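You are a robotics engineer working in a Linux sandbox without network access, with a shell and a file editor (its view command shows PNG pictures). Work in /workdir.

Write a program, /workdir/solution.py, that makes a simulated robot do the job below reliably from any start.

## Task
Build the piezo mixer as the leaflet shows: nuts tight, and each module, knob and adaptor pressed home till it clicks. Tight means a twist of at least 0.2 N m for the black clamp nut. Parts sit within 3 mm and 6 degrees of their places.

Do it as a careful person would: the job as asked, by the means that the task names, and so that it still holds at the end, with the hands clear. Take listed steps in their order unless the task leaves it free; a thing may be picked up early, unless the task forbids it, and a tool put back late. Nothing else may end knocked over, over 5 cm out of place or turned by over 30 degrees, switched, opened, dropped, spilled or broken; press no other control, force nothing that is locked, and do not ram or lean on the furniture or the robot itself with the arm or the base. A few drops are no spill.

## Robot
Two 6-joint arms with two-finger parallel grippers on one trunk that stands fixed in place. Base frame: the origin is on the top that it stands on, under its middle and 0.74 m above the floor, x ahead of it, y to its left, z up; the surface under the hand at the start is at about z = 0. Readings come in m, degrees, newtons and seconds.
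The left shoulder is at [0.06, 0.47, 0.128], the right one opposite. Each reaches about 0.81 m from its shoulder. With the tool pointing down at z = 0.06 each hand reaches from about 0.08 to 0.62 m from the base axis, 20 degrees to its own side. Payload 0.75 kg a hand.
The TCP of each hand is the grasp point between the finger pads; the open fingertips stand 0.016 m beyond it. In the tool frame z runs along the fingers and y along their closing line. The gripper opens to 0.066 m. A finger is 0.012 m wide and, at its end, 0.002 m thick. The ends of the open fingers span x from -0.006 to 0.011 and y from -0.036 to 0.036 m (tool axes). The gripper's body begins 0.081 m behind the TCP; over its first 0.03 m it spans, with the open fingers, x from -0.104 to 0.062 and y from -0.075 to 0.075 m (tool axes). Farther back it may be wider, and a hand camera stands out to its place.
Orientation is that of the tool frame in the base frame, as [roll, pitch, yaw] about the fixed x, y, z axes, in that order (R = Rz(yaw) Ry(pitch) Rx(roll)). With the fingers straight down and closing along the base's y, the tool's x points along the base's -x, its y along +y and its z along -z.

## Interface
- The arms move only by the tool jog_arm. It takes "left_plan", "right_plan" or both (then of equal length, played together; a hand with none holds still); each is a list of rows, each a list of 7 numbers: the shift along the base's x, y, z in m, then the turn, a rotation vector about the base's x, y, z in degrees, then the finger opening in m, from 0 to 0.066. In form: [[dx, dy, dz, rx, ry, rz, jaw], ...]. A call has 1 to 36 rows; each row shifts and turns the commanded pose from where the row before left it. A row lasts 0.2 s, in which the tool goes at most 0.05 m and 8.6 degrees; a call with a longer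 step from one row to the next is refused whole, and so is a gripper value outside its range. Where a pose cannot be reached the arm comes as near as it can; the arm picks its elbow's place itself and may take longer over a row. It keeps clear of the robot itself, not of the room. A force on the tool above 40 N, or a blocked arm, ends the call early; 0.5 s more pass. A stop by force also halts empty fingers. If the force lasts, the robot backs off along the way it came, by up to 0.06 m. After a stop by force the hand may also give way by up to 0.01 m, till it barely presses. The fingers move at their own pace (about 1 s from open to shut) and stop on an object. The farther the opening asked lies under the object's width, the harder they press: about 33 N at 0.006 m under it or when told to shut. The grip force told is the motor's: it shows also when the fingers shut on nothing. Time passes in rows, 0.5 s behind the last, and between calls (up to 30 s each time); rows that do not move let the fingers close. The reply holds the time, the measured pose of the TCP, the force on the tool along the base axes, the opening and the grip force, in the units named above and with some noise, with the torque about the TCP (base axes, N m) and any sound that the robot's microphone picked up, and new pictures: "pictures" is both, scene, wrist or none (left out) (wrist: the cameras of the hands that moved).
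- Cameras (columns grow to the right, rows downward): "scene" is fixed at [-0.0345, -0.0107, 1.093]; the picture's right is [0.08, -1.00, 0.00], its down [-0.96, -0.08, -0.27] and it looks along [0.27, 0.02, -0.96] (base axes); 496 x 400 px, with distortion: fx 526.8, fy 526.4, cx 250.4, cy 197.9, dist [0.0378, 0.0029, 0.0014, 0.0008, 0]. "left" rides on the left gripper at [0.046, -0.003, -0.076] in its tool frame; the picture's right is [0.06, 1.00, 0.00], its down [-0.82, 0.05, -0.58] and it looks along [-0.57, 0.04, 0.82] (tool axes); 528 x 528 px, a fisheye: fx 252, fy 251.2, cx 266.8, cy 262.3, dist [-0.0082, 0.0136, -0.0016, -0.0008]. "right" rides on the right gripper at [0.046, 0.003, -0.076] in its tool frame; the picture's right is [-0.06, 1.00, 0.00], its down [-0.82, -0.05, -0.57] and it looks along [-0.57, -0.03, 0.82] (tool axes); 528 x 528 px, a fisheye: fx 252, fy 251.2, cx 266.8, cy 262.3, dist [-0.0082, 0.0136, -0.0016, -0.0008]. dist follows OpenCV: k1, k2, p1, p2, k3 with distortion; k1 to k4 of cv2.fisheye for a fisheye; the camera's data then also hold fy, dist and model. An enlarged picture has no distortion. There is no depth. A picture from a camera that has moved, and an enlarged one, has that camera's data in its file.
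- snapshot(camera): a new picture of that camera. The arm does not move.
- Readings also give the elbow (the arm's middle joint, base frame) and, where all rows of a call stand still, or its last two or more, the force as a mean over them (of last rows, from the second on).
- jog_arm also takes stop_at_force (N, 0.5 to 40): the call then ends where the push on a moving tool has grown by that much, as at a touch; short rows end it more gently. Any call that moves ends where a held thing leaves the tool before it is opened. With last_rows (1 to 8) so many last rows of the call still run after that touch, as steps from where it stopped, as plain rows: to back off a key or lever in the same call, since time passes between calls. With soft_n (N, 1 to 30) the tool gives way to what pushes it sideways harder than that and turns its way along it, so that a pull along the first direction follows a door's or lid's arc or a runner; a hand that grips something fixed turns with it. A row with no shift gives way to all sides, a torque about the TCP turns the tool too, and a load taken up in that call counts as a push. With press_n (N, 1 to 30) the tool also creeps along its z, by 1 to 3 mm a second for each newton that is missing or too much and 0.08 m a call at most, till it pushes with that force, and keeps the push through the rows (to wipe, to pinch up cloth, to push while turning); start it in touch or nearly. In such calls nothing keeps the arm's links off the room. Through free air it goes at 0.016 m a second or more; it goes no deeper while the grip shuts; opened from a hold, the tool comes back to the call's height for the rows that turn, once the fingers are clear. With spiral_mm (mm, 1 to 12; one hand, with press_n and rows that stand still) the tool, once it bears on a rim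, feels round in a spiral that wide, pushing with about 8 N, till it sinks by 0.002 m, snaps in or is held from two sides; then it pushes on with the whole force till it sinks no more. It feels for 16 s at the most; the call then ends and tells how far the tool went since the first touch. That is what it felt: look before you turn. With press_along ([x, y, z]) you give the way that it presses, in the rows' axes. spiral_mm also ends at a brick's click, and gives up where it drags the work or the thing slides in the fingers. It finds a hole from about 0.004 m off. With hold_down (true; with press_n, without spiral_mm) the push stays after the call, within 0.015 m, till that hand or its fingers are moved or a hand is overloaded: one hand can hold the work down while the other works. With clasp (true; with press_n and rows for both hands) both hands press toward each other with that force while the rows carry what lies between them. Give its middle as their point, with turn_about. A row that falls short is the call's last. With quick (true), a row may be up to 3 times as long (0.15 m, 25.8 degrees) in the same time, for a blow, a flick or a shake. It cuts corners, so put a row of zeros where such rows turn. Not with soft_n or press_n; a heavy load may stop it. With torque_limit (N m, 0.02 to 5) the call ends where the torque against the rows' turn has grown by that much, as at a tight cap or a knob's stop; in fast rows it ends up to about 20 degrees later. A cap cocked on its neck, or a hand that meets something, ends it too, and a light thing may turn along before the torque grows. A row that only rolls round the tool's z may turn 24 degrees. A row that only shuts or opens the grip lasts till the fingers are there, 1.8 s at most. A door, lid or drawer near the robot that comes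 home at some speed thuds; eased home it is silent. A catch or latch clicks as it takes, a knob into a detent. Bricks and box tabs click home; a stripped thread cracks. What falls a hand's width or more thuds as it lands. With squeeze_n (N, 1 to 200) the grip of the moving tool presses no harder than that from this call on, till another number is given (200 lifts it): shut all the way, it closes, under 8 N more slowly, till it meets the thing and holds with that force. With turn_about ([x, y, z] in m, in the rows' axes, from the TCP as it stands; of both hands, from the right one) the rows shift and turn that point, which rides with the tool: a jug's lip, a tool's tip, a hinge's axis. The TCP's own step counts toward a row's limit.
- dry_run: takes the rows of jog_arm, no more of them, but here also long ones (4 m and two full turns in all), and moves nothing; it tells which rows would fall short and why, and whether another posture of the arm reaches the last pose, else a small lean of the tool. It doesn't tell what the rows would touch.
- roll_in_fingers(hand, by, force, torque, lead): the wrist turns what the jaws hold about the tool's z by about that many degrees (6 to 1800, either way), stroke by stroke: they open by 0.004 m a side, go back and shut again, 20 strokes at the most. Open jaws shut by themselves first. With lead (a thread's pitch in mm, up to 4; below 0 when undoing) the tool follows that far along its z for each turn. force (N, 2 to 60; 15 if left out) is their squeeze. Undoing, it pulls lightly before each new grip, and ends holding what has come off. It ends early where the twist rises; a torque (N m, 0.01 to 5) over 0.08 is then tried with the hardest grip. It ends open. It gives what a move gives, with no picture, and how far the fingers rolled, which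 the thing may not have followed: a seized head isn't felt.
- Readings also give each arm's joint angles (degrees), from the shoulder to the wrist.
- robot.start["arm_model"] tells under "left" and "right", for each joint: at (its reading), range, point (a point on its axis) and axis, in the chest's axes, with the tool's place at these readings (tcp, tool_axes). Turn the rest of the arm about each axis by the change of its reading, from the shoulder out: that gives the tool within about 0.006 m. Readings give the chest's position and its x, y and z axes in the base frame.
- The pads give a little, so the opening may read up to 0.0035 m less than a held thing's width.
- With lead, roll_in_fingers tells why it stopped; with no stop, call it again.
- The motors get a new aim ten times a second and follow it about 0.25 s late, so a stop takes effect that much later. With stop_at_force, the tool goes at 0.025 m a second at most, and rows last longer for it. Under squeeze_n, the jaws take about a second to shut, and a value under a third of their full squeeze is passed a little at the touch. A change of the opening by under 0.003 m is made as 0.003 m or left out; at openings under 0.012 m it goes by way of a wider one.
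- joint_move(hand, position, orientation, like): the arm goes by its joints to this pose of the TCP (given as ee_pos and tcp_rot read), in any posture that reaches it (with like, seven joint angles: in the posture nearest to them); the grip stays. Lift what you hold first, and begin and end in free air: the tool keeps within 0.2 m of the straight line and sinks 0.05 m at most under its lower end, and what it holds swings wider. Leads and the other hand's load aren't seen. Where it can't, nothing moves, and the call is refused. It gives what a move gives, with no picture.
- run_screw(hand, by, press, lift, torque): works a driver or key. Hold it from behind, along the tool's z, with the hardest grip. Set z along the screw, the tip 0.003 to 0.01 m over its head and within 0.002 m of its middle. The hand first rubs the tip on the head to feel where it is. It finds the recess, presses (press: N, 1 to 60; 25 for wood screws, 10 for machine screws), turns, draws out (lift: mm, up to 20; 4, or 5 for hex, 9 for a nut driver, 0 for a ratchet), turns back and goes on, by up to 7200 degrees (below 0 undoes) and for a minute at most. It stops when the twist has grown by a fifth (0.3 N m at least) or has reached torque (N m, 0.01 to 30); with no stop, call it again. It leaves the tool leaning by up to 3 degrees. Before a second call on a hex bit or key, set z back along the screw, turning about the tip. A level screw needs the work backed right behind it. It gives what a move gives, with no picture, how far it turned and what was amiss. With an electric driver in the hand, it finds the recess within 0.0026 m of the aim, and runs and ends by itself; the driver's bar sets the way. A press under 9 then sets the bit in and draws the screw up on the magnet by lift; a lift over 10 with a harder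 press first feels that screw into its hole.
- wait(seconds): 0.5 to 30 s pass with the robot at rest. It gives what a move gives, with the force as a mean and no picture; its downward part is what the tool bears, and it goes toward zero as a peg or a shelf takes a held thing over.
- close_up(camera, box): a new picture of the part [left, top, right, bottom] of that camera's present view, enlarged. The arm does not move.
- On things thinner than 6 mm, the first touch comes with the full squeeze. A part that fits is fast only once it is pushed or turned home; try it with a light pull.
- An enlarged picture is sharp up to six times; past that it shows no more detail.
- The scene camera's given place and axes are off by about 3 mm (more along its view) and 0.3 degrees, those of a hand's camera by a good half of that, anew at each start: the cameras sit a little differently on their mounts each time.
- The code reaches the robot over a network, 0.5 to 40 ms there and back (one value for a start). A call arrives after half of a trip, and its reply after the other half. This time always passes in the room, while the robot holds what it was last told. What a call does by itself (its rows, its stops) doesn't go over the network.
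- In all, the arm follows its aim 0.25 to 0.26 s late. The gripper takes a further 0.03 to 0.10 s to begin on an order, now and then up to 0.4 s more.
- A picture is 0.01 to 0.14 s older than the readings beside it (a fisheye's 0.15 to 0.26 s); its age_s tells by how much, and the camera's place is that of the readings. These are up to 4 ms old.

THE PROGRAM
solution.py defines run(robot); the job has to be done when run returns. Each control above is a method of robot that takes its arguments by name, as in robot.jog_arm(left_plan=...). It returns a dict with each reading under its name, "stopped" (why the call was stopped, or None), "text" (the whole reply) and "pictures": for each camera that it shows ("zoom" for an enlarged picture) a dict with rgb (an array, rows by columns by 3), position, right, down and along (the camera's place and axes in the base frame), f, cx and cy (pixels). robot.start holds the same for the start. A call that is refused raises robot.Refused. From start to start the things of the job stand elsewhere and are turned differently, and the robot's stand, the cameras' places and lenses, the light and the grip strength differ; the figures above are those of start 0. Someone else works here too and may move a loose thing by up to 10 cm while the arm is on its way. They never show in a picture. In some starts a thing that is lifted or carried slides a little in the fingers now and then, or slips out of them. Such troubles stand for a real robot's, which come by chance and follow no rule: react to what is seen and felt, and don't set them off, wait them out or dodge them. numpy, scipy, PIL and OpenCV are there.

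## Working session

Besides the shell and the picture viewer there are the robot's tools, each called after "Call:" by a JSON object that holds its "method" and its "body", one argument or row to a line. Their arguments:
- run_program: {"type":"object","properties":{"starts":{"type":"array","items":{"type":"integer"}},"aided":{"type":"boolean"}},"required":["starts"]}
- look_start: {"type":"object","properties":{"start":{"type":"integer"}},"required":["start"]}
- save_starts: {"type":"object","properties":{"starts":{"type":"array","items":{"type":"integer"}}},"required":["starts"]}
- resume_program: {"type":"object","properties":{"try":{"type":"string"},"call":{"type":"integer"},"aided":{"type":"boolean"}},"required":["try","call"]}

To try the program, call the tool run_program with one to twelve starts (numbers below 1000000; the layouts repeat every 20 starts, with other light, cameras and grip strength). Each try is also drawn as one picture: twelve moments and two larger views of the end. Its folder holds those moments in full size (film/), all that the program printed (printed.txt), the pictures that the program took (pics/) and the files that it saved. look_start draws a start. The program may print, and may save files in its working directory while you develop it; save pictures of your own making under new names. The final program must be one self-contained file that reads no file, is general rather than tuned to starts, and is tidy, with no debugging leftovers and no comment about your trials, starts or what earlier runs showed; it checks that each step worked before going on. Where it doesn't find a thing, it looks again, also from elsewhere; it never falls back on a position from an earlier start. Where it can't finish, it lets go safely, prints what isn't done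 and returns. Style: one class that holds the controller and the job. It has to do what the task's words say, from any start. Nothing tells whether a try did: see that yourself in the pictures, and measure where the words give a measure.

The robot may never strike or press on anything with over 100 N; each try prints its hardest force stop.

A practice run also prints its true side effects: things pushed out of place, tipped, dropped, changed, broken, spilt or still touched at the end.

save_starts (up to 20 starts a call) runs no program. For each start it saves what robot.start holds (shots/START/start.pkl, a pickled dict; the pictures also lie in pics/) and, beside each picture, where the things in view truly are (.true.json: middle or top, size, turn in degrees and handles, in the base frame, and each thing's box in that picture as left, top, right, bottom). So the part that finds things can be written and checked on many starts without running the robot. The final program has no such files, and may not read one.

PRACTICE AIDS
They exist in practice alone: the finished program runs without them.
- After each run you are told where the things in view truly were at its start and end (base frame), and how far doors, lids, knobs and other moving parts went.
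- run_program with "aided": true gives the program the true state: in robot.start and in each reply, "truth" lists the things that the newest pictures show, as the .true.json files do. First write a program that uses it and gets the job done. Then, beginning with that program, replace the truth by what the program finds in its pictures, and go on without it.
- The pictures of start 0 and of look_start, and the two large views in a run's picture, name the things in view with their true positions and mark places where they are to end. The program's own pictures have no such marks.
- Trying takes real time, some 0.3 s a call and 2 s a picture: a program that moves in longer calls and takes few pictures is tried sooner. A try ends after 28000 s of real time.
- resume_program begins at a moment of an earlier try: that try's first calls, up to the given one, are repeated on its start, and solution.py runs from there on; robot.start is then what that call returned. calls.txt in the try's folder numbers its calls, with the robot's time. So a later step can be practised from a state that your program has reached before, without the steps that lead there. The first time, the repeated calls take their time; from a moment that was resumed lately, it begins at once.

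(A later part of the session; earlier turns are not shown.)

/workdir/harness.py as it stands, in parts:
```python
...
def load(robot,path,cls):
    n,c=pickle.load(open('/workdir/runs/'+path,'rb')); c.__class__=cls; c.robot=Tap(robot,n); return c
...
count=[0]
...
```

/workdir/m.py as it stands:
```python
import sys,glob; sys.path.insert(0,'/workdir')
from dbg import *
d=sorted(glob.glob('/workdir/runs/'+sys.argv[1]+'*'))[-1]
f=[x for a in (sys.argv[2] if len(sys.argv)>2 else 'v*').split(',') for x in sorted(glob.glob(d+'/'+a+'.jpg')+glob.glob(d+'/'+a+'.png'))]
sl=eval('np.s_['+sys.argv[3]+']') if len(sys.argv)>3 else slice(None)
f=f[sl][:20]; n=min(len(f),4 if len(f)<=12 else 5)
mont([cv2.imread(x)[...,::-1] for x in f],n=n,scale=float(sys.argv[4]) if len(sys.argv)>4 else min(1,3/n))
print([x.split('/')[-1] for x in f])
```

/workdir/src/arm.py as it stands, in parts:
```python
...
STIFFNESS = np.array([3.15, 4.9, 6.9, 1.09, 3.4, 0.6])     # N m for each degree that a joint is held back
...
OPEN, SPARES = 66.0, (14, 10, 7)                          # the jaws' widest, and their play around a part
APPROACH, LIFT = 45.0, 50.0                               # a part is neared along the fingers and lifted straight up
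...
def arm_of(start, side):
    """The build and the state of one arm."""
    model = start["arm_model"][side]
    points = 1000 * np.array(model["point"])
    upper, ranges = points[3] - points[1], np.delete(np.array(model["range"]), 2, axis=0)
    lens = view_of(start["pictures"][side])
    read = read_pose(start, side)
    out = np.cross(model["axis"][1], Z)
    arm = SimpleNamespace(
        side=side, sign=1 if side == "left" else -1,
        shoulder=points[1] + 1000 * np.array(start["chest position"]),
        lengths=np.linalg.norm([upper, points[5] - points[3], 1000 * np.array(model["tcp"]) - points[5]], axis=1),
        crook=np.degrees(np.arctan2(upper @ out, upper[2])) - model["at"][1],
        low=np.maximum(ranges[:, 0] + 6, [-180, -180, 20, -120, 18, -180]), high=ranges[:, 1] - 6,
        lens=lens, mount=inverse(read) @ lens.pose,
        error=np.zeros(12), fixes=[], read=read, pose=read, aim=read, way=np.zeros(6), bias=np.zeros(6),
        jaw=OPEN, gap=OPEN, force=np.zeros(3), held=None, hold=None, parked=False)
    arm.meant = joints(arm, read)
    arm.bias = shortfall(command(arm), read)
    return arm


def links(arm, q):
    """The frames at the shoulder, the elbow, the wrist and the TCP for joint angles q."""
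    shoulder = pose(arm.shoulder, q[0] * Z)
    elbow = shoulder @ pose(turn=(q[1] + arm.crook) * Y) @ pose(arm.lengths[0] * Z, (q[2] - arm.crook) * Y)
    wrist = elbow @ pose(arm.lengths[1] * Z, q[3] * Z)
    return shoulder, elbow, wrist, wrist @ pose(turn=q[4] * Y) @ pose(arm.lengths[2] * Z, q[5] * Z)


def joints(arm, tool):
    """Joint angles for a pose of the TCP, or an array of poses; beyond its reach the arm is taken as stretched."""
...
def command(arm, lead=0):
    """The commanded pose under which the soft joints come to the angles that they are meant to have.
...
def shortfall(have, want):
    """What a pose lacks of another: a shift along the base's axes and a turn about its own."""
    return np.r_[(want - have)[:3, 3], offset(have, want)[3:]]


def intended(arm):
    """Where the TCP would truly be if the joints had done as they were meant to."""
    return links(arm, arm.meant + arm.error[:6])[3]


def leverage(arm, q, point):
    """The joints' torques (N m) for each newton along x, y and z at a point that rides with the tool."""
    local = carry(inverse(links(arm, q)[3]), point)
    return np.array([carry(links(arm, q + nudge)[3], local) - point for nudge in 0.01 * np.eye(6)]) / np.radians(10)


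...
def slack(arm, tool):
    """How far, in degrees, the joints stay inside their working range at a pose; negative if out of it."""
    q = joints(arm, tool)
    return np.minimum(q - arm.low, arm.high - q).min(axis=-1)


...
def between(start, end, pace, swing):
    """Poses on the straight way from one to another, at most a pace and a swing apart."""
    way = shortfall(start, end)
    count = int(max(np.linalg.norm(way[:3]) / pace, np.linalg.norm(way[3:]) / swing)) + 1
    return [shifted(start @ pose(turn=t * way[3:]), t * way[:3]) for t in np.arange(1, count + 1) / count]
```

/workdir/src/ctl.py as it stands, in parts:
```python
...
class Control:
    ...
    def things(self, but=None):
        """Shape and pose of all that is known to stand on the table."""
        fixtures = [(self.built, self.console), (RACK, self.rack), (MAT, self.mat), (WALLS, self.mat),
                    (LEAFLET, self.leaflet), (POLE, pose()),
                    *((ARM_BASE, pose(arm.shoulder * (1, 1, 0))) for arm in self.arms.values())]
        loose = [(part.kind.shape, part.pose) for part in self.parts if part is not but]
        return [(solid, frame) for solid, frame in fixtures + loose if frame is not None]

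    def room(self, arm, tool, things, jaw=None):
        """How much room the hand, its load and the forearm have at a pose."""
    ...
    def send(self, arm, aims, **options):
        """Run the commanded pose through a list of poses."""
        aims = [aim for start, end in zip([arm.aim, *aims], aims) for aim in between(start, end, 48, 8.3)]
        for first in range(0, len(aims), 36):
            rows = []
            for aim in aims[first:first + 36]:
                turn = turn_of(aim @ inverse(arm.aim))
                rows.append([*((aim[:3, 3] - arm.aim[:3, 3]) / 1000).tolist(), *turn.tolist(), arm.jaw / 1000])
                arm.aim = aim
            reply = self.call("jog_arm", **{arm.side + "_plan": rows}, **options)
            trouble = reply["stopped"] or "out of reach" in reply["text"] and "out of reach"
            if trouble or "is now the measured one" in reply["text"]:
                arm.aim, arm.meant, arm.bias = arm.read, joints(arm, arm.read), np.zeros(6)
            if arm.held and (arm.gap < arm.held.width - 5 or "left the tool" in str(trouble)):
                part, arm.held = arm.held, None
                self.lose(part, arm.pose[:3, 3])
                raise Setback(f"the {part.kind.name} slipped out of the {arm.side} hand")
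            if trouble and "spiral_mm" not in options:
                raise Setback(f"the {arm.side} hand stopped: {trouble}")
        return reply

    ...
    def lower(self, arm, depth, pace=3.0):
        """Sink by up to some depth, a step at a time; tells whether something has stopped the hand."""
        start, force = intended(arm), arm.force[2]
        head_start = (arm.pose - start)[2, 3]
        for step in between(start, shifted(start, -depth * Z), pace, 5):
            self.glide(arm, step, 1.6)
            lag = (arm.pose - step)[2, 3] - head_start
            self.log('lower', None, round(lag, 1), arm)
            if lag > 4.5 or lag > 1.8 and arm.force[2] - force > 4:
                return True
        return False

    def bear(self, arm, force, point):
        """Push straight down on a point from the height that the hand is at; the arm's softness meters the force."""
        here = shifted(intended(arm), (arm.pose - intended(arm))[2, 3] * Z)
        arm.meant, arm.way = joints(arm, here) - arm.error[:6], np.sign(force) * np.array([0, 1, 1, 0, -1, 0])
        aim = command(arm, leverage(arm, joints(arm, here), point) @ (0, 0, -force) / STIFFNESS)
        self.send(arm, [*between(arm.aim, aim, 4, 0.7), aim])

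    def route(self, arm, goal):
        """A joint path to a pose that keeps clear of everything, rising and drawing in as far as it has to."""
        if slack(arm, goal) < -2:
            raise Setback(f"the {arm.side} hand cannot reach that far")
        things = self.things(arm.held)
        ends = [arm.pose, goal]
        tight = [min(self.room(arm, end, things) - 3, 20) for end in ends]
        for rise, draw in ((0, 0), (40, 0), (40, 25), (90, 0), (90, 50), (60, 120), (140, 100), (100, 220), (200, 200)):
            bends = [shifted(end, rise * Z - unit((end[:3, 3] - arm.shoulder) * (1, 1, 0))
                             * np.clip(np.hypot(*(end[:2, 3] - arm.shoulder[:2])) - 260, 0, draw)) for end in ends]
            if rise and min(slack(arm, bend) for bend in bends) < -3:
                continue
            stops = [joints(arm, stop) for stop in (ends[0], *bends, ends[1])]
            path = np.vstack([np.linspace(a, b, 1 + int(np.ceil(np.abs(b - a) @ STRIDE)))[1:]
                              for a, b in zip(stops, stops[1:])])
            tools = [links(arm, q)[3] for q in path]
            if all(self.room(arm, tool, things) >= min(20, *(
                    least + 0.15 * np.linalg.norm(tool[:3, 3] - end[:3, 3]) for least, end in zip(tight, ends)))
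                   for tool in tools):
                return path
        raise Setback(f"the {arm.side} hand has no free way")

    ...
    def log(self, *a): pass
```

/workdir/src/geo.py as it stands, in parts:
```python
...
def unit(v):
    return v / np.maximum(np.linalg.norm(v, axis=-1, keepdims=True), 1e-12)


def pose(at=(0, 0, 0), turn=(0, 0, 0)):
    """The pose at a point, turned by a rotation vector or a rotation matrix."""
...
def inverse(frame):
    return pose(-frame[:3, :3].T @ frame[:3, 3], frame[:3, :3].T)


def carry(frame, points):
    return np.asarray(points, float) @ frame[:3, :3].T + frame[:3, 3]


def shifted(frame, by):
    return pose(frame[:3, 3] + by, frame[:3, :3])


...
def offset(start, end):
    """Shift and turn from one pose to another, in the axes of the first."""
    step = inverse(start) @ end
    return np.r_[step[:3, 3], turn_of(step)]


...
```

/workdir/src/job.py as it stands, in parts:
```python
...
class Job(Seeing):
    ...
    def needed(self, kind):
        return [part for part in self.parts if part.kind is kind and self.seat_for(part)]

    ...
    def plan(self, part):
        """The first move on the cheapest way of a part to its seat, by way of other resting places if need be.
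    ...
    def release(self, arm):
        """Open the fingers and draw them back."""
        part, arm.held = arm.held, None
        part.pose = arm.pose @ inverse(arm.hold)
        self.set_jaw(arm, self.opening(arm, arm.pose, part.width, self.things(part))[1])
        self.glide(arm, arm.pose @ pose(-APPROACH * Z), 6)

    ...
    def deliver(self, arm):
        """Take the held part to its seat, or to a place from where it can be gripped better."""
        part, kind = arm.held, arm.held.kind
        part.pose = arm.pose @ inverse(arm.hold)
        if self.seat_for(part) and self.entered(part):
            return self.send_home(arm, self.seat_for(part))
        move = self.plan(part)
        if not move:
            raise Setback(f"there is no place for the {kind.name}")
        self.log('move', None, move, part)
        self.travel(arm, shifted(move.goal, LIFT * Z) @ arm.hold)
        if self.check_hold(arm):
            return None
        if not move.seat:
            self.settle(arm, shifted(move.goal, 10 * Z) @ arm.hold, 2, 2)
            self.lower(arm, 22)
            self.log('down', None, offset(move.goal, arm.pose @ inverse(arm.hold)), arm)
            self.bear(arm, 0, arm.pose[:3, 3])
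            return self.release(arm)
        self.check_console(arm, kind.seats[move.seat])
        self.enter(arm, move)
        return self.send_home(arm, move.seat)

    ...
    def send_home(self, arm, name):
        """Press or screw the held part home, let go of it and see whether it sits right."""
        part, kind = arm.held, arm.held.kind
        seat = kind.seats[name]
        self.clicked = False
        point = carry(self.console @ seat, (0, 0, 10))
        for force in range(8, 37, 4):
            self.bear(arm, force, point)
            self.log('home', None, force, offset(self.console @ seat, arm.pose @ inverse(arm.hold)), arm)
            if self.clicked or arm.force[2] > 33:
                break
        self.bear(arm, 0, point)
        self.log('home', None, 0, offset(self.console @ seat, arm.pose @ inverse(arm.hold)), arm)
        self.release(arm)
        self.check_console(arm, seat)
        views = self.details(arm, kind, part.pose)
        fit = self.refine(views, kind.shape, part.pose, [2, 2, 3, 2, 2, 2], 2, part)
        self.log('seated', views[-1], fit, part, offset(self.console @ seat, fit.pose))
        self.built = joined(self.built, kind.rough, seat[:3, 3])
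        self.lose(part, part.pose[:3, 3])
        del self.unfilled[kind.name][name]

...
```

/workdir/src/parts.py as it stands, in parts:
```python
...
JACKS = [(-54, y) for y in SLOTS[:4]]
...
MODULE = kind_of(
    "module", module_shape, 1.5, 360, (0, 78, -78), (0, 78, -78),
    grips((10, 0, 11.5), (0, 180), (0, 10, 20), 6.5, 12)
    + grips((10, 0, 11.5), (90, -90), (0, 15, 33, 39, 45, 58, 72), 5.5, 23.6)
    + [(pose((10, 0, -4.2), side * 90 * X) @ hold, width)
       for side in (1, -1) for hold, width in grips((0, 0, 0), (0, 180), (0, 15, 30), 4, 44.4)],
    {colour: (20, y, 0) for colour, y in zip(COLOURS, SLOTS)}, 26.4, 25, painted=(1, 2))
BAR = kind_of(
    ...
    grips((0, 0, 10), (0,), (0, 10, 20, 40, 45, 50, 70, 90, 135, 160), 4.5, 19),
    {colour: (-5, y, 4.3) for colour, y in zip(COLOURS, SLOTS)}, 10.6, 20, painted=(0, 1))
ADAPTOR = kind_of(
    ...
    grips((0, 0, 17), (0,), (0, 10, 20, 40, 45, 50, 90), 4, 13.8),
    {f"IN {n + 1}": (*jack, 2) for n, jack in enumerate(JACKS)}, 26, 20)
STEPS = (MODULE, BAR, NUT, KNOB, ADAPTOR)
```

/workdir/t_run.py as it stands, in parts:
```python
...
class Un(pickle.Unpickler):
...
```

```bash
cd /workdir; cat > tmp/st.py <<'EOF'
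import sys,re,glob,numpy as np
np.set_printoptions(precision=2,suppress=True,linewidth=200)
T=[];S={};A={'at':[],'in':[],'over':[]}
vec=lambda l:np.array(re.findall(r'\[([^\]]*)\]',l)[1].split(),float)
for f in glob.glob('/workdir/runs/'+sys.argv[1]+'*/log.txt'):
    for l in open(f):
        w=l.split()
        if len(w)<2: continue
        if w[1]=='travel': T.append(vec(l))
        if w[1]=='settle': S.setdefault(int(w[2]),[]).append(vec(l))
        if w[1] in A: A[w[1]].append(vec(l))
for k,v in [('travel',T),*S.items(),*A.items()]:
    if len(v): v=np.array(v); print(k,len(v),'mean',v.mean(0)[:3],'rms',np.sqrt((v**2).mean(0)),'max',abs(v).max(0)[:3])
EOF
python tmp/st.py 033; sed -n '/checkpoint/,$p' runs/033_start4/log.txt | grep -v "travel\|settle\|checkpoint" | cut -c1-170 | head -130
```

```text
travel 168 mean [-0.02 -0.01 -0.07] rms [0.79 0.78 1.95 0.22 0.24 0.21] max [ 2.07  2.79 16.21]
0 31 mean [-0.03 -0.03  0.05] rms [0.74 0.64 2.05 0.26 0.22 0.2 ] max [1.73 1.28 6.19]
1 23 mean [ 0.13  0.12 -0.1 ] rms [0.48 0.58 1.15 0.18 0.22 0.17] max [1.24 1.43 2.33]
2 7 mean [ 0.06 -0.12  0.33] rms [0.42 0.4  0.92 0.18 0.1  0.11] max [0.68 0.71 2.24]
3 5 mean [-0.11 -0.4   0.96] rms [0.31 0.48 1.24 0.11 0.25 0.1 ] max [0.51 0.66 2.03]
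4 4 mean [0.38 0.19 0.12] rms [0.5  0.46 1.83 0.15 0.2  0.2 ] max [0.81 0.84 2.2 ]
5 4 mean [ 0.17  0.02 -0.51] rms [0.35 0.62 1.05 0.12 0.18 0.12] max [0.39 0.8  1.89]
6 3 mean [-0.35  0.23  1.63] rms [0.47 0.43 1.89 0.1  0.22 0.06] max [0.75 0.75 2.92]
7 3 mean [ 0.32  0.29 -1.79] rms [0.39 0.59 2.   0.16 0.2  0.13] max [0.59 0.99 3.02]
at 11 mean [-0.26 -0.17  0.08] rms [0.51 0.36 0.69 0.14 0.12 0.22] max [1.   0.56 1.34]
in 9 mean [-0.53  0.22 -1.02] rms [0.86 0.56 1.97 0.16 0.16 0.14] max [1.65 1.45 3.47]
over 9 mean [-0.24  0.03 -0.7 ] rms [0.64 0.28 1.11 0.15 0.19 0.11] max [1.73 0.58 2.67]
[222] move yellow module right w23.6 tilt 0->0 cost 12 yellow
[228] near yellow module 0.68/112 [ 371.2 -207.6   34.2] tilt 0 yaw -4 d [-1.07 -1.34  0.77  0.62  0.03 -0.06]
[231] at [ 0.18 -0.56 -0.06 -0.32 -0.    0.11] F [-0.6  0.6  1.7] gap 38.0
[232] shut [ 0.3  -0.54  0.26 -0.42 -0.2   0.01] F [0.2 1.3 7.4] gap 23.2
[234] held yellow module 0.68/100 [ 371.1 -206.6   85.8] tilt 0 yaw -4 d [-0.82  0.62 -0.05 -0.14  0.15  0.18] 0.68/100 0.68/101
[234] move yellow module right w23.6 tilt 1->0 cost 12 yellow
[237] held yellow module 0.73/123 [347.4  -6.7  95. ] tilt 0 yaw 0 d [ 0.1  -0.22  0.   -0.06  0.08  0.01] 0.73/123 0.73/123
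[238] console 0.94 [-0.06 -0.47  1.64 -0.03 -0.03 -0.05]
[241] held yellow module 0.71/115 [347.7  -6.5  79.3] tilt 0 yaw 0 d [ 0.07  0.07  0.18 -0.07  0.01 -0.02] 0.71/115 0.71/114
[242] console 0.91 [-0.09  0.36 -0.41 -0.01 -0.05  0.03]
[243] over [ 0.17  0.15 -0.3   0.17 -0.15 -0.01] F [1.5 0.9 2.1] gap 23.2
[244] in [ 0.36 -0.1   1.9  -0.04  0.14 -0.07] F [-2.8 -2.9 -0.3] gap 23.2
[245] deep [-0.13  0.07 -3.48 -0.04 -0.06 -0.14] F [-0.4  1.1  4.5] gap 23.2
[246] home 8 [-0.3   0.07  8.89  0.06  0.04  0.17] F [-2.  -2.   7.3] gap 23.2
[247] home 12 [-0.4   0.17  7.89  0.06  0.04  0.18] F [ 2.4  4.5 15.1] gap 23.2
[248] jog_arm {} heard: snap
[248] home 16 [-0.39 -0.12  1.41 -0.04  0.15  0.22] F [ 2.8  6.3 10.7] gap 23.2
[249] home 0 [-0.19 -0.23  0.91 -0.04  0.15  0.23] F [-1.  -1.3 -3.4] gap 23.2
[252] console 0.90 [ 0.01 -0.15  0.24 -0.    0.06 -0.08]
[253] seated yellow module 0.75/145 [347.8  -6.2  46.9] tilt 0 yaw 0 d [ 0.31  0.05  0.05 -0.11  0.28 -0.15] [ 0.06 -0.    0.74 -0.15  0.37  0.15]
[253] move blue module right w23.6 tilt 1->0 cost 12 blue
[257] near blue module 0.69/111 [ 371.1 -273.5   33.9] tilt 1 yaw 1 d [ 0.64 -1.55  0.23  1.06 -0.26 -0.25]
[260] at [ 0.05 -0.26 -0.18  0.13 -0.12 -0.02] F [0.8 1.9 2.2] gap 37.2
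[261] shut [-0.05  0.14  0.72  0.02 -0.03 -0.02] F [-1.3 -1.1  3.2] gap 23.2
[263] held blue module 0.64/87 [ 370.5 -272.5   84.7] tilt 0 yaw 1 d [-0.65  1.57 -0.36 -0.71  0.28  0.21] 0.39/15 0.64/87
[263] move blue module right w23.6 tilt 1->1 cost 12 blue
[266] held blue module 0.71/116 [348.  -79.4  96. ] tilt 0 yaw 0 d [-0.3   0.09 -0.14 -0.2   0.05 -0.11] 0.71/116 0.71/117
[267] console 0.87 [-1.19 -0.31 -0.45  0.23 -0.03  0.14]
[269] held blue module 0.69/109 [346.8 -78.7  78.4] tilt 0 yaw 0 d [ 0.14 -0.16  0.28 -0.04 -0.15  0.  ] 0.69/109 0.69/109
[270] console 0.88 [-0.08 -0.11 -0.24 -0.23  0.01  0.01]
[273] over [ 0.24  0.24 -0.77  0.2  -0.06 -0.02] F [1.3 0.7 2.1] gap 23.2
[274] in [ 0.07  0.44 -0.38  0.19 -0.07 -0.09] F [0.6 1.6 1.1] gap 23.2
[275] deep [-0.35  0.44 -3.47  0.18 -0.28 -0.16] F [-0.3 -0.5  4. ] gap 23.2
[276] home 8 [-0.74  0.17  9.46  0.1  -0.08 -0.22] F [1.7 2.4 5.2] gap 23.2
[277] home 12 [-0.47  0.37  8.17  0.01 -0.28 -0.32] F [ 3.3  4.1 11.3] gap 23.2
[278] home 16 [-0.65  0.51  7.06  0.11 -0.38 -0.31] F [ 2.6  3.2 15.7] gap 23.2
[279] jog_arm {} heard: snap
[279] home 20 [-0.58  0.24 -0.09 -0.28 -0.16 -0.28] F [ 6.2  6.9 15.8] gap 23.2
[280] home 0 [-0.49  0.19  0.   -0.18 -0.16 -0.37] F [3.1 2.5 0.7] gap 23.2
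[283] console 0.87 [ 0.47 -0.13 -0.   -0.03  0.03 -0.05]
[284] seated blue module 0.74/138 [347.2 -78.7  45. ] tilt 1 yaw -1 d [ 0.88 -0.29 -0.41  0.32 -0.96 -0.51] [-0.04  0.04 -0.41  0.17 -1.15 -0.83]
[284] move green module left w23.6 tilt 15->15 cost 17 green
[290] near green module 0.81/232 [372.4 193.1  36.3] tilt 0 yaw 3 d [ 0.9  -0.17  0.02 -0.01  0.06 -0.  ]
[292] at [-0.34 -0.46  0.09  0.17  0.13  0.17] F [ 0.4 -0.5  1.6] gap 38.0
[293] shut [-0.57 -0.2   0.65  0.05 -0.06  0.16] F [1.6 0.5 9.9] gap 23.2
[295] held green module 0.84/225 [371.4 193.8  84.9] tilt 0 yaw 2 d [-0.22  0.02 -0.26 -0.09  0.01  0.03] 0.84/225 0.84/225
[295] move green module left w23.6 tilt 15->15 cost 16 green
[298] held green module 0.77/180 [346.5 -42.3  93.5] tilt 0 yaw -0 d [ 0.02  0.17 -2.43  0.11 -0.24 -0.14] 0.77/180 0.78/183
[299] console 0.78 [ 1.25  0.81 -0.54  0.1  -0.04  0.06]
[302] held green module 0.74/160 [348.4 -43.2  77.5] tilt 0 yaw 0 d [ 0.03 -0.01  0.   -0.05 -0.09  0.04] 0.74/160 0.74/161
[303] console 0.76 [ 0.14  0.17 -0.31  0.07  0.01  0.  ]
[305] over [-0.45 -0.27 -0.7  -0.04 -0.19  0.2 ] F [ 0.3 -0.6  1.7] gap 23.2
[306] in [-1.47  0.55 -2.9  -0.2  -0.28  0.01] F [ 1.1  0.  10.3] gap 23.2
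[307] jog_arm {'press_n': 9, 'press_along': [0, 0, -1], 'spiral_mm': 3} the left tool went since the first touch: [-0.0001, -0.0005, -0.0168] | stopped in row 8 (left han
[307] press 9 F [ 1.  -3.4  3.9] in console [20.6 -1.2  7.1] the left tool went since the first touch: [-0.0001, -0.0005, -0.0168] | stopped in row 8 (left hand): it sank
[308] home 8 [ 0.6  -1.24  7.2  -0.33 -0.49  0.37] F [ 2.  -3.4  8.4] gap 23.2
[309] home 12 [ 0.64 -1.13  7.16 -0.33 -0.59  0.4 ] F [-3.1  3.7  3.4] gap 23.2
[310] home 16 [ 0.48 -1.02  7.01 -0.32 -0.68  0.44] F [ 2.6 -5.1 13.4] gap 23.2
[311] home 20 [ 0.49 -1.02  6.81 -0.32 -0.68  0.44] F [ 3.2 -6.3 16.3] gap 23.2
[312] home 24 [ 0.28 -0.98  2.22 -0.11 -0.58  0.54] F [ 3.3 -7.4 10.6] gap 23.2
[313] jog_arm {} heard: snap
[313] home 28 [ 0.58 -0.38 -0.23 -0.11 -0.68  0.51] F [ 1.5 -3.6 18. ] gap 23.2
[314] home 0 [ 0.21 -0.34  0.21 -0.02 -0.59  0.37] F [ -1.9   3.7 -10.8] gap 23.2
[317] console 0.71 [-0.04 -0.12  0.23  0.   -0.06 -0.01]
[318] seated green module 0.79/183 [348.1 -41.9  45. ] tilt 1 yaw 1 d [-0.47  0.1   0.19  0.15  0.12 -0.07] [-0.22 -0.11  0.13  0.13 -0.41  0.31]
[318] move white module left w23.6 tilt 0->0 cost 24 [102.   67.   26.8] tilt 0 yaw 0
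[321] near white module 0.77/171 [371.9 128.3  35.5] tilt 0 yaw 5 d [-0.11  0.21 -0.15 -0.08 -0.19  0.05]
[324] at [-0.6  -0.2   0.32 -0.   -0.01 -0.24] F [ 0.8 -0.1  3.3] gap 37.2
[325] shut [-0.27 -0.26  1.33 -0.11 -0.1  -0.27] F [ 1.7 -2.   8.3] gap 23.2
[327] held white module 0.67/97 [371.2 128.2  85.6] tilt 0 yaw 5 d [-0.32  0.12  0.1  -0.26  0.18  0.06] 0.67/97 0.65/70
[327] move white module left w23.6 tilt 1->0 cost 24 [102.   67.   26.8] tilt 0 yaw 0
[329] held white module 0.55/54 [103.   66.1  77.7] tilt 0 yaw 0 d [ 0.14 -0.35 -0.22 -0.04  0.17  0.02] 0.55/54 0.60/61
[331] lower -0.2 F [-1.  -0.7  1.7] gap 23.2
[332] lower -0.6 F [ 0.1 -0.2  1.7] gap 23.2
[333] lower -0.9 F [-0.1 -1.   0.8] gap 23.2
[334] lower -0.6 F [0.9 0.2 1.7] gap 23.2
[335] lower 1.5 F [ 0.6  0.4 11.8] gap 23.2
[336] lower 4.3 F [ 0.1  3.4 18.2] gap 23.2
[336] down [ 0.61  0.06 -2.21 -0.34 -0.08  0.12] F [ 0.1  3.4 18.2] gap 23.2
[339] move white module right w23.6 tilt 0->0 cost 12 white
[345] near white module 0.64/96 [102.4  69.9  29.8] tilt 1 yaw -0 d [ 0.1   2.97  5.2   0.88 -0.31 -0.41]
[347] at [-0.27 -0.01  1.02  0.09  0.2  -0.07] F [1.  2.  3.2] gap 37.2
[348] shut [ 0.04 -0.11  1.92  0.09  0.3  -0.07] F [-1.7 -6.2  0. ] gap 23.2
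[350] held white module 0.72/118 [102.9  72.   80.2] tilt 1 yaw -0 d [-1.08 -0.02  0.27  0.21  0.22  0.16] 0.72/118 0.60/55
[350] move white module right w23.6 tilt 1->1 cost 14 white
[353] held white module 0.31/9 [ 348.4 -113.1   97. ] tilt 2 yaw 0 d [ 0.13 -2.06  3.03  2.19 -0.03 -0.14] 0.31/9 0.34/9
[353] move white module right w23.6 tilt 1->1 cost 14 white
[355] held white module 0.49/31 [ 349.6 -114.    92.7] tilt 3 yaw 0 d [ 0.38 -1.3  -0.2   2.49  0.02 -0.09] 0.49/31 0.48/31
[355] move white module right w23.6 tilt 1->1 cost 14 white
[357] held white module 0.51/41 [ 348.5 -113.7   90.4] tilt 3 yaw 0 d [-0.64 -0.73 -2.15  2.46  0.04 -0.09] 0.45/26 0.51/41
[358] console 0.75 [-2.02 -0.79 -0.55  0.14 -0.09  0.06]
[361] held white module 0.54/48 [ 347.5 -115.5   78.9] tilt 0 yaw 0 d [-0.49 -0.4   1.32  0.16  0.11  0.08] 0.54/48 0.54/48
[362] console 0.69 [-0.36  0.23  1.72  0.15  0.01 -0.03]
[366] over [0.08 0.15 0.06 0.09 0.28 0.1 ] F [ 0.4 -0.6  1.2] gap 23.2
[367] in [-0.6   1.45 -0.76 -0.11  0.16 -0.06] F [-1.7  0.8  3.5] gap 23.2
[368] deep [-0.06  1.65 -3.87  0.08 -0.05 -0.04] F [-2.2 -1.5 13.2] gap 23.2
[369] home 8 [-1.72  0.39 12.22  0.05 -0.18  0.05] F [-1.6 -1.1 11.9] gap 23.2
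[370] home 12 [-1.72  0.49 12.22  0.05 -0.18  0.05] F [-0.8 -0.9 13.3] gap 23.2
[371] home 16 [-1.75  0.44 11.84 -0.05 -0.07  0.04] F [-1.6  0.1 16.9] gap 23.2
[372] home 20 [-1.66  0.24 11.45 -0.05 -0.07  0.05] F [ 0.1 -1.4 18.1] gap 23.2
[373] jog_arm {} heard: snap
[373] home 24 [-1.38 -0.81  3.9  -0.83  0.17  0.05] F [-0.8  0.  15.1] gap 23.2
[374] home 0 [-1.19 -0.98  3.89 -0.73  0.16  0.06] F [ 0.3 -0.5  4.6] gap 23.2
[377] console 0.69 [ 0.54  0.06 -0.08  0.17 -0.04  0.05]
[378] seated white module 0.82/206 [ 347.1 -114.4   45.4] tilt 1 yaw 0 d [ 1.89  1.05 -4.01 -0.43  0.02 -0.07] [ 0.07 -0.06  0.15 -1.33  0.22 -0.07]
[378] move red module left w23.6 tilt 40->39 cost 27 [204.7 182.   35.8] tilt 0 yaw 60
[384] near red module 0.68/106 [426.7 319.4  17.3] tilt 78 yaw 171 d [ 0.34  0.28 -0.28  0.18 -0.43  0.09]
[386] at [-1.   -0.54  0.39 -0.14 -0.1  -0.26] F [ 0.9 -0.7  2.1] gap 37.2
[387] shut [-0.97 -0.4   0.75 -0.05 -0.11 -0.27] F [ 0.7 -3.5  3.4] gap 23.2
[389] held red module 0.81/100 [427.1 319.6  68.6] tilt 81 yaw 171 d [ 0.41 -0.57  0.52 -2.96 -0.11 -0.3 ] 0.76/79 0.81/100
[389] move red module left w23.6 tilt 39->42 cost 25 [204.7 182.   35.8] tilt 0 yaw 60
[392] held red module 0.78/84 [206.5 183.   85.4] tilt 1 yaw 60 d [-0.59 -0.47 -0.31 -0.42  0.18 -0.07] 0.78/84 0.77/84
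[394] lower 1.0 F [ 1.6 -0.3  1.2] gap 23.2
[395] lower 0.3 F [ 0.8 -0.7  1.9] gap 23.2
[396] lower 0.3 F [ 0.3 -1.1  0.7] gap 23.2
[397] lower 3.0 F [ 0.8  0.  10.5] gap 23.2
[397] down [ 0.85  0.52  0.86 -0.19 -0.17 -0.01] F [ 0.8  0.  10.5] gap 23.2
[400] move red module left w23.6 tilt 0->1 cost 12 red
[403] near red module 0.72/141 [202.6 184.   35.3] tilt 2 yaw 60 d [ 0.02  2.39 -1.4   2.53 -0.24  0.14]
[407] at [-0.51 -0.13 -0.44  0.06 -0.13  0.05] F [-0.1  0.2  2.2] gap 37.2
[408] shut [-0.47 -0.05 -0.33  0.06 -0.13  0.04] F [ 0.  -0.2  5.9] gap 23.2
[410] held red module 0.73/124 [201.7 183.8  86.3] tilt 0 yaw 60 d [-0.52 -0.49 -0.18 -1.84  0.29  0.02] 0.73/124 0.70/93
[410] move red module left w23.6 tilt 2->2 cost 12 red
[413] held red module 0.71/103 [348.   31.   90.9] tilt 1 yaw 0 d [ 0.54  0.36 -4.72 -1.23 -0.49 -0.45] 0.51/43 0.71/103
[413] move red module left w23.6 tilt 2->4 cost 12 red
[415] held red module 0.71/98 [347.1  28.3  97. ] tilt 1 yaw 0 d [ 0.35 -0.29  0.11 -0.01 -0.15 -0.05] 0.71/98 0.72/103
[416] console 0.72 [ 2.43  0.15 -0.81 -0.42 -0.04  0.19]
[419] held red module 0.69/94 [349.   29.8  79.4] tilt 1 yaw 1 d [-0.25  0.37 -0.01 -0.   -0.05  0.04] 0.69/94 0.71/100
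[420] console 0.69 [-0.48  0.6  -0.14 -0.17 -0.   -0.25]
[428] over [-0.04 -0.06 -1.37  0.14  0.03  0.06] F [0.6 0.6 0.6] gap 23.2
```

```bash
cd /workdir; sed -n '/move white/,$p' runs/033_start14/log.txt | grep -v "travel\|settle\|checkpoint" | cut -c1-170 | head -52; grep " module " runs/033_start14/log.txt | grep "^  "; python m.py 033_start4 'v0345*,v0350*,v0353*,v0355*,v0357*,v0361*,v0378*,v0413*'
```

```text
[276] move white module left w23.6 tilt 15->15 cost 17 white
[282] near white module 0.82/257 [366.7 184.2  33.4] tilt 0 yaw 4 d [-1.31  0.29  0.06 -0.36 -0.21  0.13]
[284] at [-0.51  0.34 -1.34 -0.15  0.06 -0.03] F [1.5 0.  2.3] gap 38.2
[285] shut [-0.54 -0.07 -0.43 -0.12  0.16 -0.21] F [0.  1.1 3.7] gap 23.0
[287] held white module 0.88/263 [364.8 183.8  84.2] tilt 0 yaw 4 d [-0.69 -0.15  0.41 -0.05  0.22  0.13] 0.88/263 0.88/264
[287] move white module left w23.6 tilt 15->15 cost 16 white
[290] held white module 0.86/247 [342.6 -57.8  96. ] tilt 0 yaw 0 d [ 0.12 -0.06 -0.19 -0.11  0.02 -0.01] 0.86/247 0.86/248
[291] console 0.64 [ 0.54 -0.27  0.11 -0.04  0.13  0.05]
[294] held white module 0.87/258 [343.  -57.5  79.9] tilt 0 yaw 0 d [-0.11  0.36  0.01 -0.07  0.04  0.01] 0.87/258 0.87/258
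[295] console 0.65 [-0.28 -0.09 -0.26 -0.    0.09 -0.03]
[303] over [-1.73 -0.31 -2.67 -0.23 -0.32 -0.21] F [ 0.1 -1.5  1.9] gap 23.0
[304] in [-1.65  0.   -3.04 -0.27 -0.13 -0.33] F [ 3.9 -3.1 12.8] gap 23.0
[305] jog_arm {'press_n': 9, 'press_along': [0, 0, -1], 'spiral_mm': 3} the left tool went since the first touch: [-0.0003, 0.0008, -0.0161] | stopped in row 8 (left hand
[305] press 9 F [ 4.  -4.5  5.6] in console [ 19.7 -72.3   8.3] the left tool went since the first touch: [-0.0003, 0.0008, -0.0161] | stopped in row 8 (left hand): it sa
[306] home 8 [-0.45 -0.15  8.26  0.03 -0.68  0.63] F [-5.   5.4 -0.4] gap 23.0
[307] home 12 [-0.43 -0.2   7.95 -0.08 -0.77  0.64] F [ 1.5 -1.9  8. ] gap 23.0
[308] home 16 [-0.34 -0.3   7.35 -0.08 -0.77  0.64] F [ 5.3 -6.1 15.2] gap 23.0
[309] home 20 [-0.59 -0.21  3.82 -0.29 -0.86  0.8 ] F [ 5.4 -9.3  9.6] gap 23.0
[310] jog_arm {} heard: snap
[310] home 24 [-0.69  0.16  0.47  0.01 -0.87  0.7 ] F [ 4.  -7.7 13.5] gap 23.0
[311] home 0 [-0.37  0.82  3.69  0.12 -0.77  0.61] F [ -4.6   6.3 -12.1] gap 23.0
[314] console 0.71 [-0.34  2.13  0.37  0.45  0.13 -0.03]
[315] seated white module 0.85/247 [343.6 -57.6  47.5] tilt 1 yaw 1 d [ 0.42 -0.43 -1.21  0.05 -0.33  0.12] [ 0.44 -1.71  2.73 -0.28 -1.23  0.76]
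[315] move red module left w23.6 tilt 42->15 cost 19 red
Trying again: the left hand has no free way.
[317] move red module left w23.6 tilt 42->15 cost 19 red
Trying again: the left hand has no free way.
[319] move red module left w23.6 tilt 42->15 cost 19 red
Trying again: the left hand has no free way.
[321] move red module left w23.6 tilt 42->15 cost 19 red
Trying again: the left hand has no free way.
[323] move red module left w23.6 tilt 42->15 cost 19 red
Trying again: the left hand has no free way.
[325] move red module left w23.6 tilt 42->15 cost 19 red
Trying again: the left hand has no free way.
[327] move red module left w23.6 tilt 42->15 cost 19 red
Trying again: the left hand has no free way.
[329] move red module left w23.6 tilt 42->15 cost 19 red
Trying again: the left hand has no free way.
[331] move red module left w23.6 tilt 42->15 cost 19 red
Trying again: the left hand has no free way.
[333] move red module left w23.6 tilt 42->15 cost 19 red
Trying again: the left hand has no free way.
[335] move red module left w23.6 tilt 42->15 cost 19 red
Trying again: the left hand has no free way.
[337] move red module left w23.6 tilt 42->15 cost 19 red
Trying again: the left hand has no free way.
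[339] move red module left w23.6 tilt 42->15 cost 19 red
Trying again: the left hand has no free way.
[341] move red module left w23.6 tilt 42->15 cost 19 red
Trying again: the left hand has no free way.
[343] move red module left w23.6 tilt 42->15 cost 19 red
   blue module [ 371.9 -216.1   33.2] tilt 2 yaw 0 291 [0.   0.   0.   0.48]
   yellow module [ 370.4 -150.8   35.4] tilt 0 yaw -4 374 [0.   1.08 0.   0.  ]
   green module [366.8 249.7  33.3] tilt 0 yaw 3 352 [0.   0.   0.89 0.  ]
   red module [372.2 388.2  20.7] tilt 57 yaw -118 460 [1.01 0.   0.   0.  ]
   white module [368.  184.   33.3] tilt 0 yaw 4 356 [0.   0.   0.05 0.  ]
['v0345_near.jpg', 'v0350_held.jpg', 'v0353_held.jpg', 'v0355_held.jpg', 'v0357_held.jpg', 'v0361_held.jpg', 'v0378_seated.jpg', 'v0413_held.jpg']
```

View /workdir/tmp/m.png

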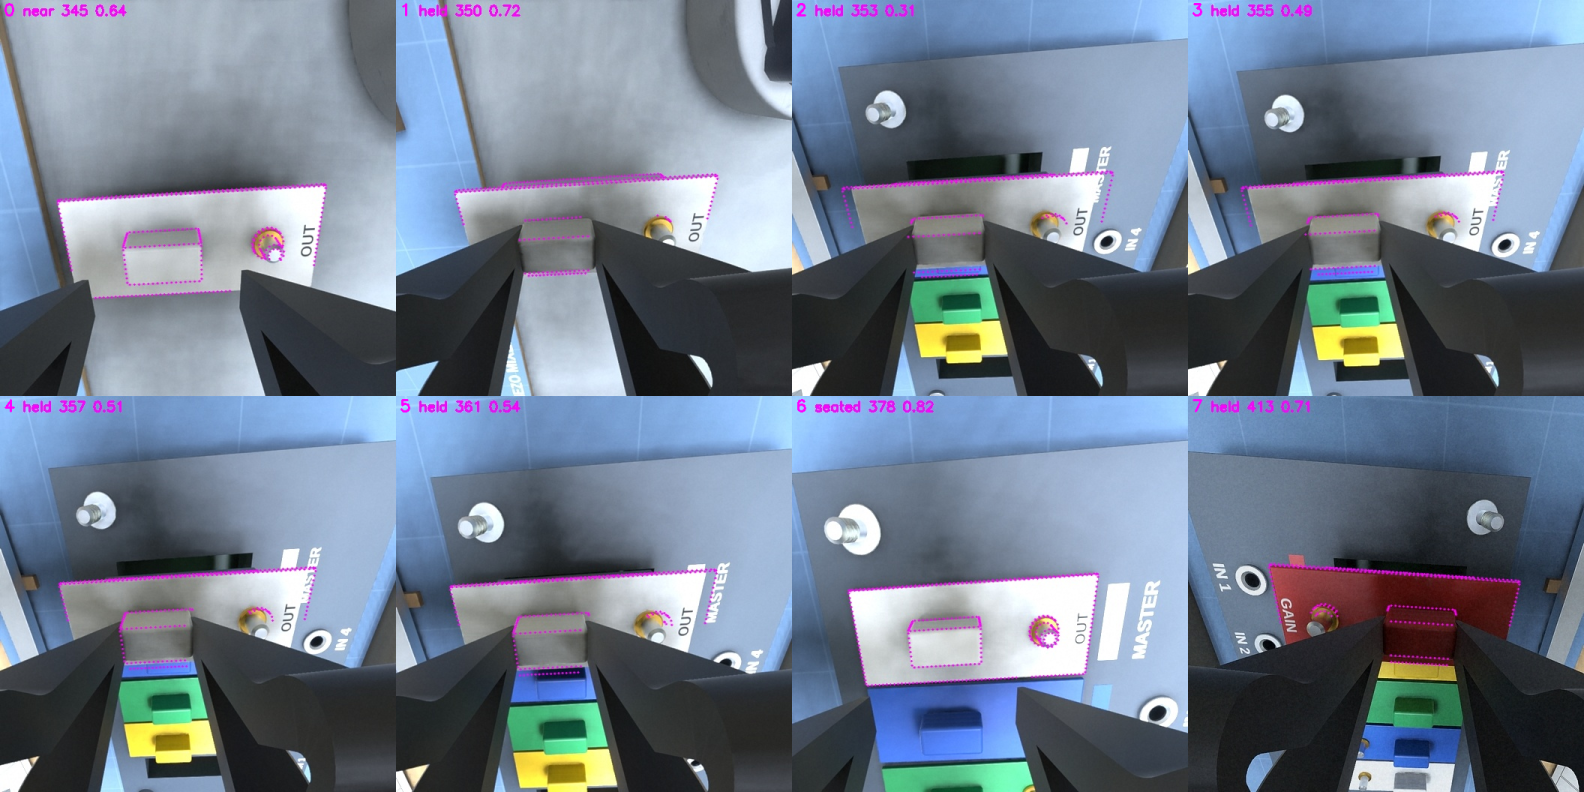

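```bash
cd /workdir; grep -A28 "spiral_mm" runs/033_start4/log.txt | grep "travel\|spiral\|settle" | cut -c1-700 | head -8;  grep -A28 "spiral_mm" runs/033_start14/log.txt | grep "travel\|spiral\|settle" | cut -c1-200 | head; grep -h "travel" runs/033_start*/log.txt | awk '{gsub(/[\[\]]/," "); if ($5>4||$5<-4) print}'; grep -h -B1 -A1 "roll_in" runs/018*/printed.txt | cut -c1-900 | head
```

```text
[307] jog_arm {'press_n': 9, 'press_along': [0, 0, -1], 'spiral_mm': 3} the left tool went since the first touch: [-0.0001, -0.0005, -0.0168] | stopped in row 8 (left hand): it sank and bears again, or is held from two sides; the commanded pose is now the measured one
[320] travel [ -1.21   2.6  -16.21   0.88   1.39   0.02]
[322] settle 0 [-0.02  0.97 -6.19  0.27  0.49 -0.31]
[323] settle 1 [-0.33 -0.71  0.83 -0.05 -0.03  0.13]
[328] travel [-0.79  0.67 -1.12  0.19 -0.3   0.17]
[330] settle 0 [-0.13 -0.8  -0.05 -0.12  0.06  0.05]
[190] jog_arm {'press_n': 9, 'press_along': [0, 0, -1], 'spiral_mm': 3} the right tool went since the first touch: [-0.0004, -0.0011, -0.0161] | stopped in row 8 (right hand): it sank and bears again,
[205] travel [-2.07 -1.73  2.4  -0.39 -0.62  0.75]
[207] settle 0 [-1.02  0.14 -0.01 -0.08  0.13 -0.01]
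[208] settle 1 [ 0.63 -0.46  0.74  0.03 -0.06 -0.01]
[214] travel [ 0.85  0.48 -0.51  0.14  0.06 -0.11]
[217] settle 0 [ 0.01 -1.2   3.52 -0.41 -0.36 -0.06]
[218] settle 1 [ 0.29  0.85 -2.33  0.28  0.49  0.25]
[305] jog_arm {'press_n': 9, 'press_along': [0, 0, -1], 'spiral_mm': 3} the left tool went since the first touch: [-0.0003, 0.0008, -0.0161] | stopped in row 8 (left hand): it sank and bears again, or
 30  travel   0.51 -0.7   4.5  -0.5  -0.58  0.22 
 242  travel   -1.38  -1.22 -11.93  -0.58   0.85  -0.36 
 320  travel   -1.21   2.6  -16.21   0.88   1.39   0.02 
  rel [ 1.27  1.34 15.88  0.02 -0.58  0.19]
[165] roll_in_fingers {'hand': 'right', 'by': 720, 'lead': 1, 'force': 15} stops so far: 1, the hardest at 42 N | fingers rolled: 720.0 | strokes: 6
roll 419.8 [ 0.6   0.1  -0.9  -0.08  0.06 -0.02] gap 66.1 rel [-2.25 -0.72  5.65 -0.38 -0.65 -6.76]
```

```bash
cd /workdir; cat > tmp/ed.py <<'EOF'
def sub(f,a,b,n=1):
    f='/workdir/src/'+f if '/' not in f else f
    s=open(f).read(); assert s.count(a)>=1,(f,a); open(f,'w').write(s.replace(a,b) if n==0 else s.replace(a,b,n))
def cut(f,a,b,new):
    f='/workdir/src/'+f if '/' not in f else f
    s=open(f).read(); i=s.index(a); j=s.index(b,i) if b else len(s); open(f,'w').write(s[:i]+new+s[j:])
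EOF
python - <<'EOF'
from tmp.ed import *
sub('arm.py','''read=read, pose=read, aim=read, way=np.zeros(6), bias=np.zeros(6),
        jaw=OPEN, gap=OPEN, force=np.zeros(3), held=None, hold=None, parked=False)
    arm.meant = joints(arm, read)
    arm.bias = shortfall(command(arm), read)
    return arm''','''read=read, pose=read,
        jaw=OPEN, gap=OPEN, force=np.zeros(3), held=None, hold=None, parked=False)
    rebase(arm)
    return arm


def rebase(arm):
    """Take the commanded pose to be the one that holds the arm where it is."""
    arm.aim, arm.meant, arm.way, arm.bias = arm.read, joints(arm, arm.read), np.zeros(6), np.zeros(6)
    arm.bias = shortfall(command(arm), arm.read)''')
sub('ctl.py','arm.aim, arm.meant, arm.bias = arm.read, joints(arm, arm.read), np.zeros(6)','rebase(arm)')
sub('ctl.py','if lag > 4.5 or lag > 1.8 and arm.force[2] - force > 4:','if lag > 4.5 or arm.force[2] - force > 5:')
cut('ctl.py','    def bear(','    def route','''    def bear(self, arm, effort):
        """Exert a force from the height that the hand is at; the softness of the joints meters it."""
        here = shifted(intended(arm), (arm.pose - intended(arm))[2, 3] * Z)
        arm.meant, arm.way = joints(arm, here) - arm.error[:6], np.array([0, 1, 1, 0, -1, 0])
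        aim = command(arm, leverage(arm, joints(arm, here), here[:3, 3] - 15 * Z) @ effort / STIFFNESS)
        self.send(arm, [*between(arm.aim, aim, 4, 0.7), aim])

    def push(self, arm, most):
        """Push straight down, harder and harder, until it clicks or the force is at its most; then ease off."""
        effort, self.clicked = -4 * Z, False
        while effort[2] > -most - 15 and arm.force[2] < most and not self.clicked:
            effort += np.r_[0.4 * arm.force[:2], -min(4, most + 1 - arm.force[2])]
            self.bear(arm, effort)
            self.log('push', None, effort, arm)
        if self.clicked:
            self.bear(arm, effort)
            self.log('push', None, effort, arm)
        self.bear(arm, effort + np.r_[0.4 * arm.force[:2], max(arm.force[2] - 3, 0)])
        self.log('eased', None, effort, arm)

''')
cut('job.py','        point = carry(self.console @ seat, (0, 0, 10))','        self.release(arm)','''        self.push(arm, kind.push)
        self.log('home', None, offset(self.console @ seat, arm.pose @ inverse(arm.hold)), arm)
''')
sub('job.py','self.bear(arm, 0, arm.pose[:3, 3])','self.bear(arm, np.zeros(3))')
sub('parts.py','26.4, 25, painted','26.4, 33, painted')
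sub('parts.py','10.6, 20, painted','10.6, 33, painted')
sub('parts.py','enumerate(JACKS)}, 26, 20)','enumerate(JACKS)}, 26, 33)')
EOF
cat > tmp/ck.py <<'EOF'
import sys; sys.path.insert(0,'/workdir')
from t_run import *
def ck(run,call):
    f=sorted(glob.glob(f'/workdir/runs/{run}/ck_{call}_*.pkl'))[0]; n,d=Un(open(f,'rb')).load(); c=Job.__new__(Job); c.__dict__.update(d); return c
def vw(run,n,tag='*'):
    return SimpleNamespace(**Un(open(glob.glob(f'/workdir/runs/{run}/view_{n:04d}_{tag}.pkl')[0],'rb')).load())
EOF
ls runs/033_start14/ck_31*; python - <<'EOF'
from tmp.ck import *
c=ck('033_start14',316); p=c.needed(MODULE)[0]; m=c.plan(p); arm=m.arm
goal=p.pose@m.hold@pose(-APPROACH*Z); th=c.things()
print(joints(arm,arm.pose),joints(arm,goal),goal[:3,3],slack(arm,goal),arm.jaw)
for n,T in (('start',arm.pose),('goal',goal)):
    print(n,c.room(arm,T,th),[(i,round(c.room(arm,T,[t]),1)) for i,t in enumerate(th) if c.room(arm,T,[t])<29])
EOF
```

```text
runs/033_start14/ck_313_818.1.pkl
runs/033_start14/ck_317_820.9.pkl
runs/033_start14/ck_319_823.5.pklTraceback (most recent call last):
  File "<stdin>", line 2, in <module>
  File "/workdir/tmp/ck.py", line 4, in ck
    f=sorted(glob.glob(f'/workdir/runs/{run}/ck_{call}_*.pkl'))[0]; n,d=Un(open(f,'rb')).load(); c=Job.__new__(Job); c.__dict__.update(d); return c
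      ~~~~~~~~~~~~~~~~~~~~~~~~~~~~~~~~~~~~~~~~~~~~~~~~~~~~~~~~~^^^
IndexError: list index out of range
```

```bash
cd /workdir; cat > tmp/r1.py <<'EOF'
import sys; sys.path.insert(0,'/workdir')
from tmp.ck import *
c=ck('033_start14',317); p=c.needed(MODULE)[0]; m=c.plan(p); arm=m.arm
goal=p.pose@m.hold@pose(-APPROACH*Z); th=c.things()
print(joints(arm,arm.pose),joints(arm,goal),goal[:3,3],slack(arm,goal),arm.jaw)
for n,T in (('start',arm.pose),('goal',goal)):
    print(n,c.room(arm,T,th),[(i,round(c.room(arm,T,[t]),1)) for i,t in enumerate(th) if c.room(arm,T,[t])<29])
ends=[arm.pose,goal]
for rise, draw in ((0, 0), (40, 0), (40, 25), (90, 0), (90, 50), (60, 120), (140, 100), (100, 220), (200, 200)):
    bends = [shifted(end, rise * Z - unit((end[:3, 3] - arm.shoulder) * (1, 1, 0))* np.clip(np.hypot(*(end[:2, 3] - arm.shoulder[:2])) - 260, 0, draw)) for end in ends]
    stops = [joints(arm, stop) for stop in (ends[0], *bends, ends[1])]
    path = np.vstack([np.linspace(a, b, 1 + int(np.ceil(np.abs(b - a) @ STRIDE)))[1:] for a, b in zip(stops, stops[1:])])
    R=np.array([[c.room(arm,links(arm,q)[3],[t]) for t in th[:8]] for q in path]); i,j=np.unravel_index(R.argmin(),R.shape)
    print(rise,draw,[round(slack(arm,b)) for b in bends],R.min().round(),i,len(path),j,path[i])
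EOF
python tmp/r1.py
```

```text
[-58.12  41.25  46.01  -7.09  76.73  32.1 ] [-20.6   35.9   77.7    5.17 107.71   7.22] [410.15 356.65  66.84] 12.293410763260354 48.199999999999996
start 30 []
goal 5.428510213546485 [(4, np.float64(5.4))]
0 0 [23, 12] -10.0 26 31 4 [-25.44  36.59  73.61   3.58 103.71  10.43]
40 0 [15, 6] -11.0 33 42 4 [-26.12  34.49  68.84   3.56 109.52  11.21]
40 25 [30, 10] 1.0 31 41 4 [-25.4   28.98  78.89   3.62 106.28  10.4 ]
90 0 [-9, -2] -0.0 59 63 4 [-20.6   33.56  74.08   5.43 113.64   7.85]
90 50 [30, 5] 3.0 46 48 4 [-20.63  33.97  78.67   5.17 108.67   7.28]
60 120 [50, 15] 4.0 59 62 4 [-20.7   32.75  81.19   5.09 107.37   7.1 ]
140 100 [32, 0] 3.0 57 59 4 [-20.64  33.97  78.76   5.17 108.58   7.26]
100 220 [47, 8] 4.0 71 73 4 [-20.65  34.13  79.17   5.14 108.01   7.2 ]
200 200 [26, -11] 2.0 63 65 4 [-20.65  33.92  78.16   5.21 109.23   7.34]
```

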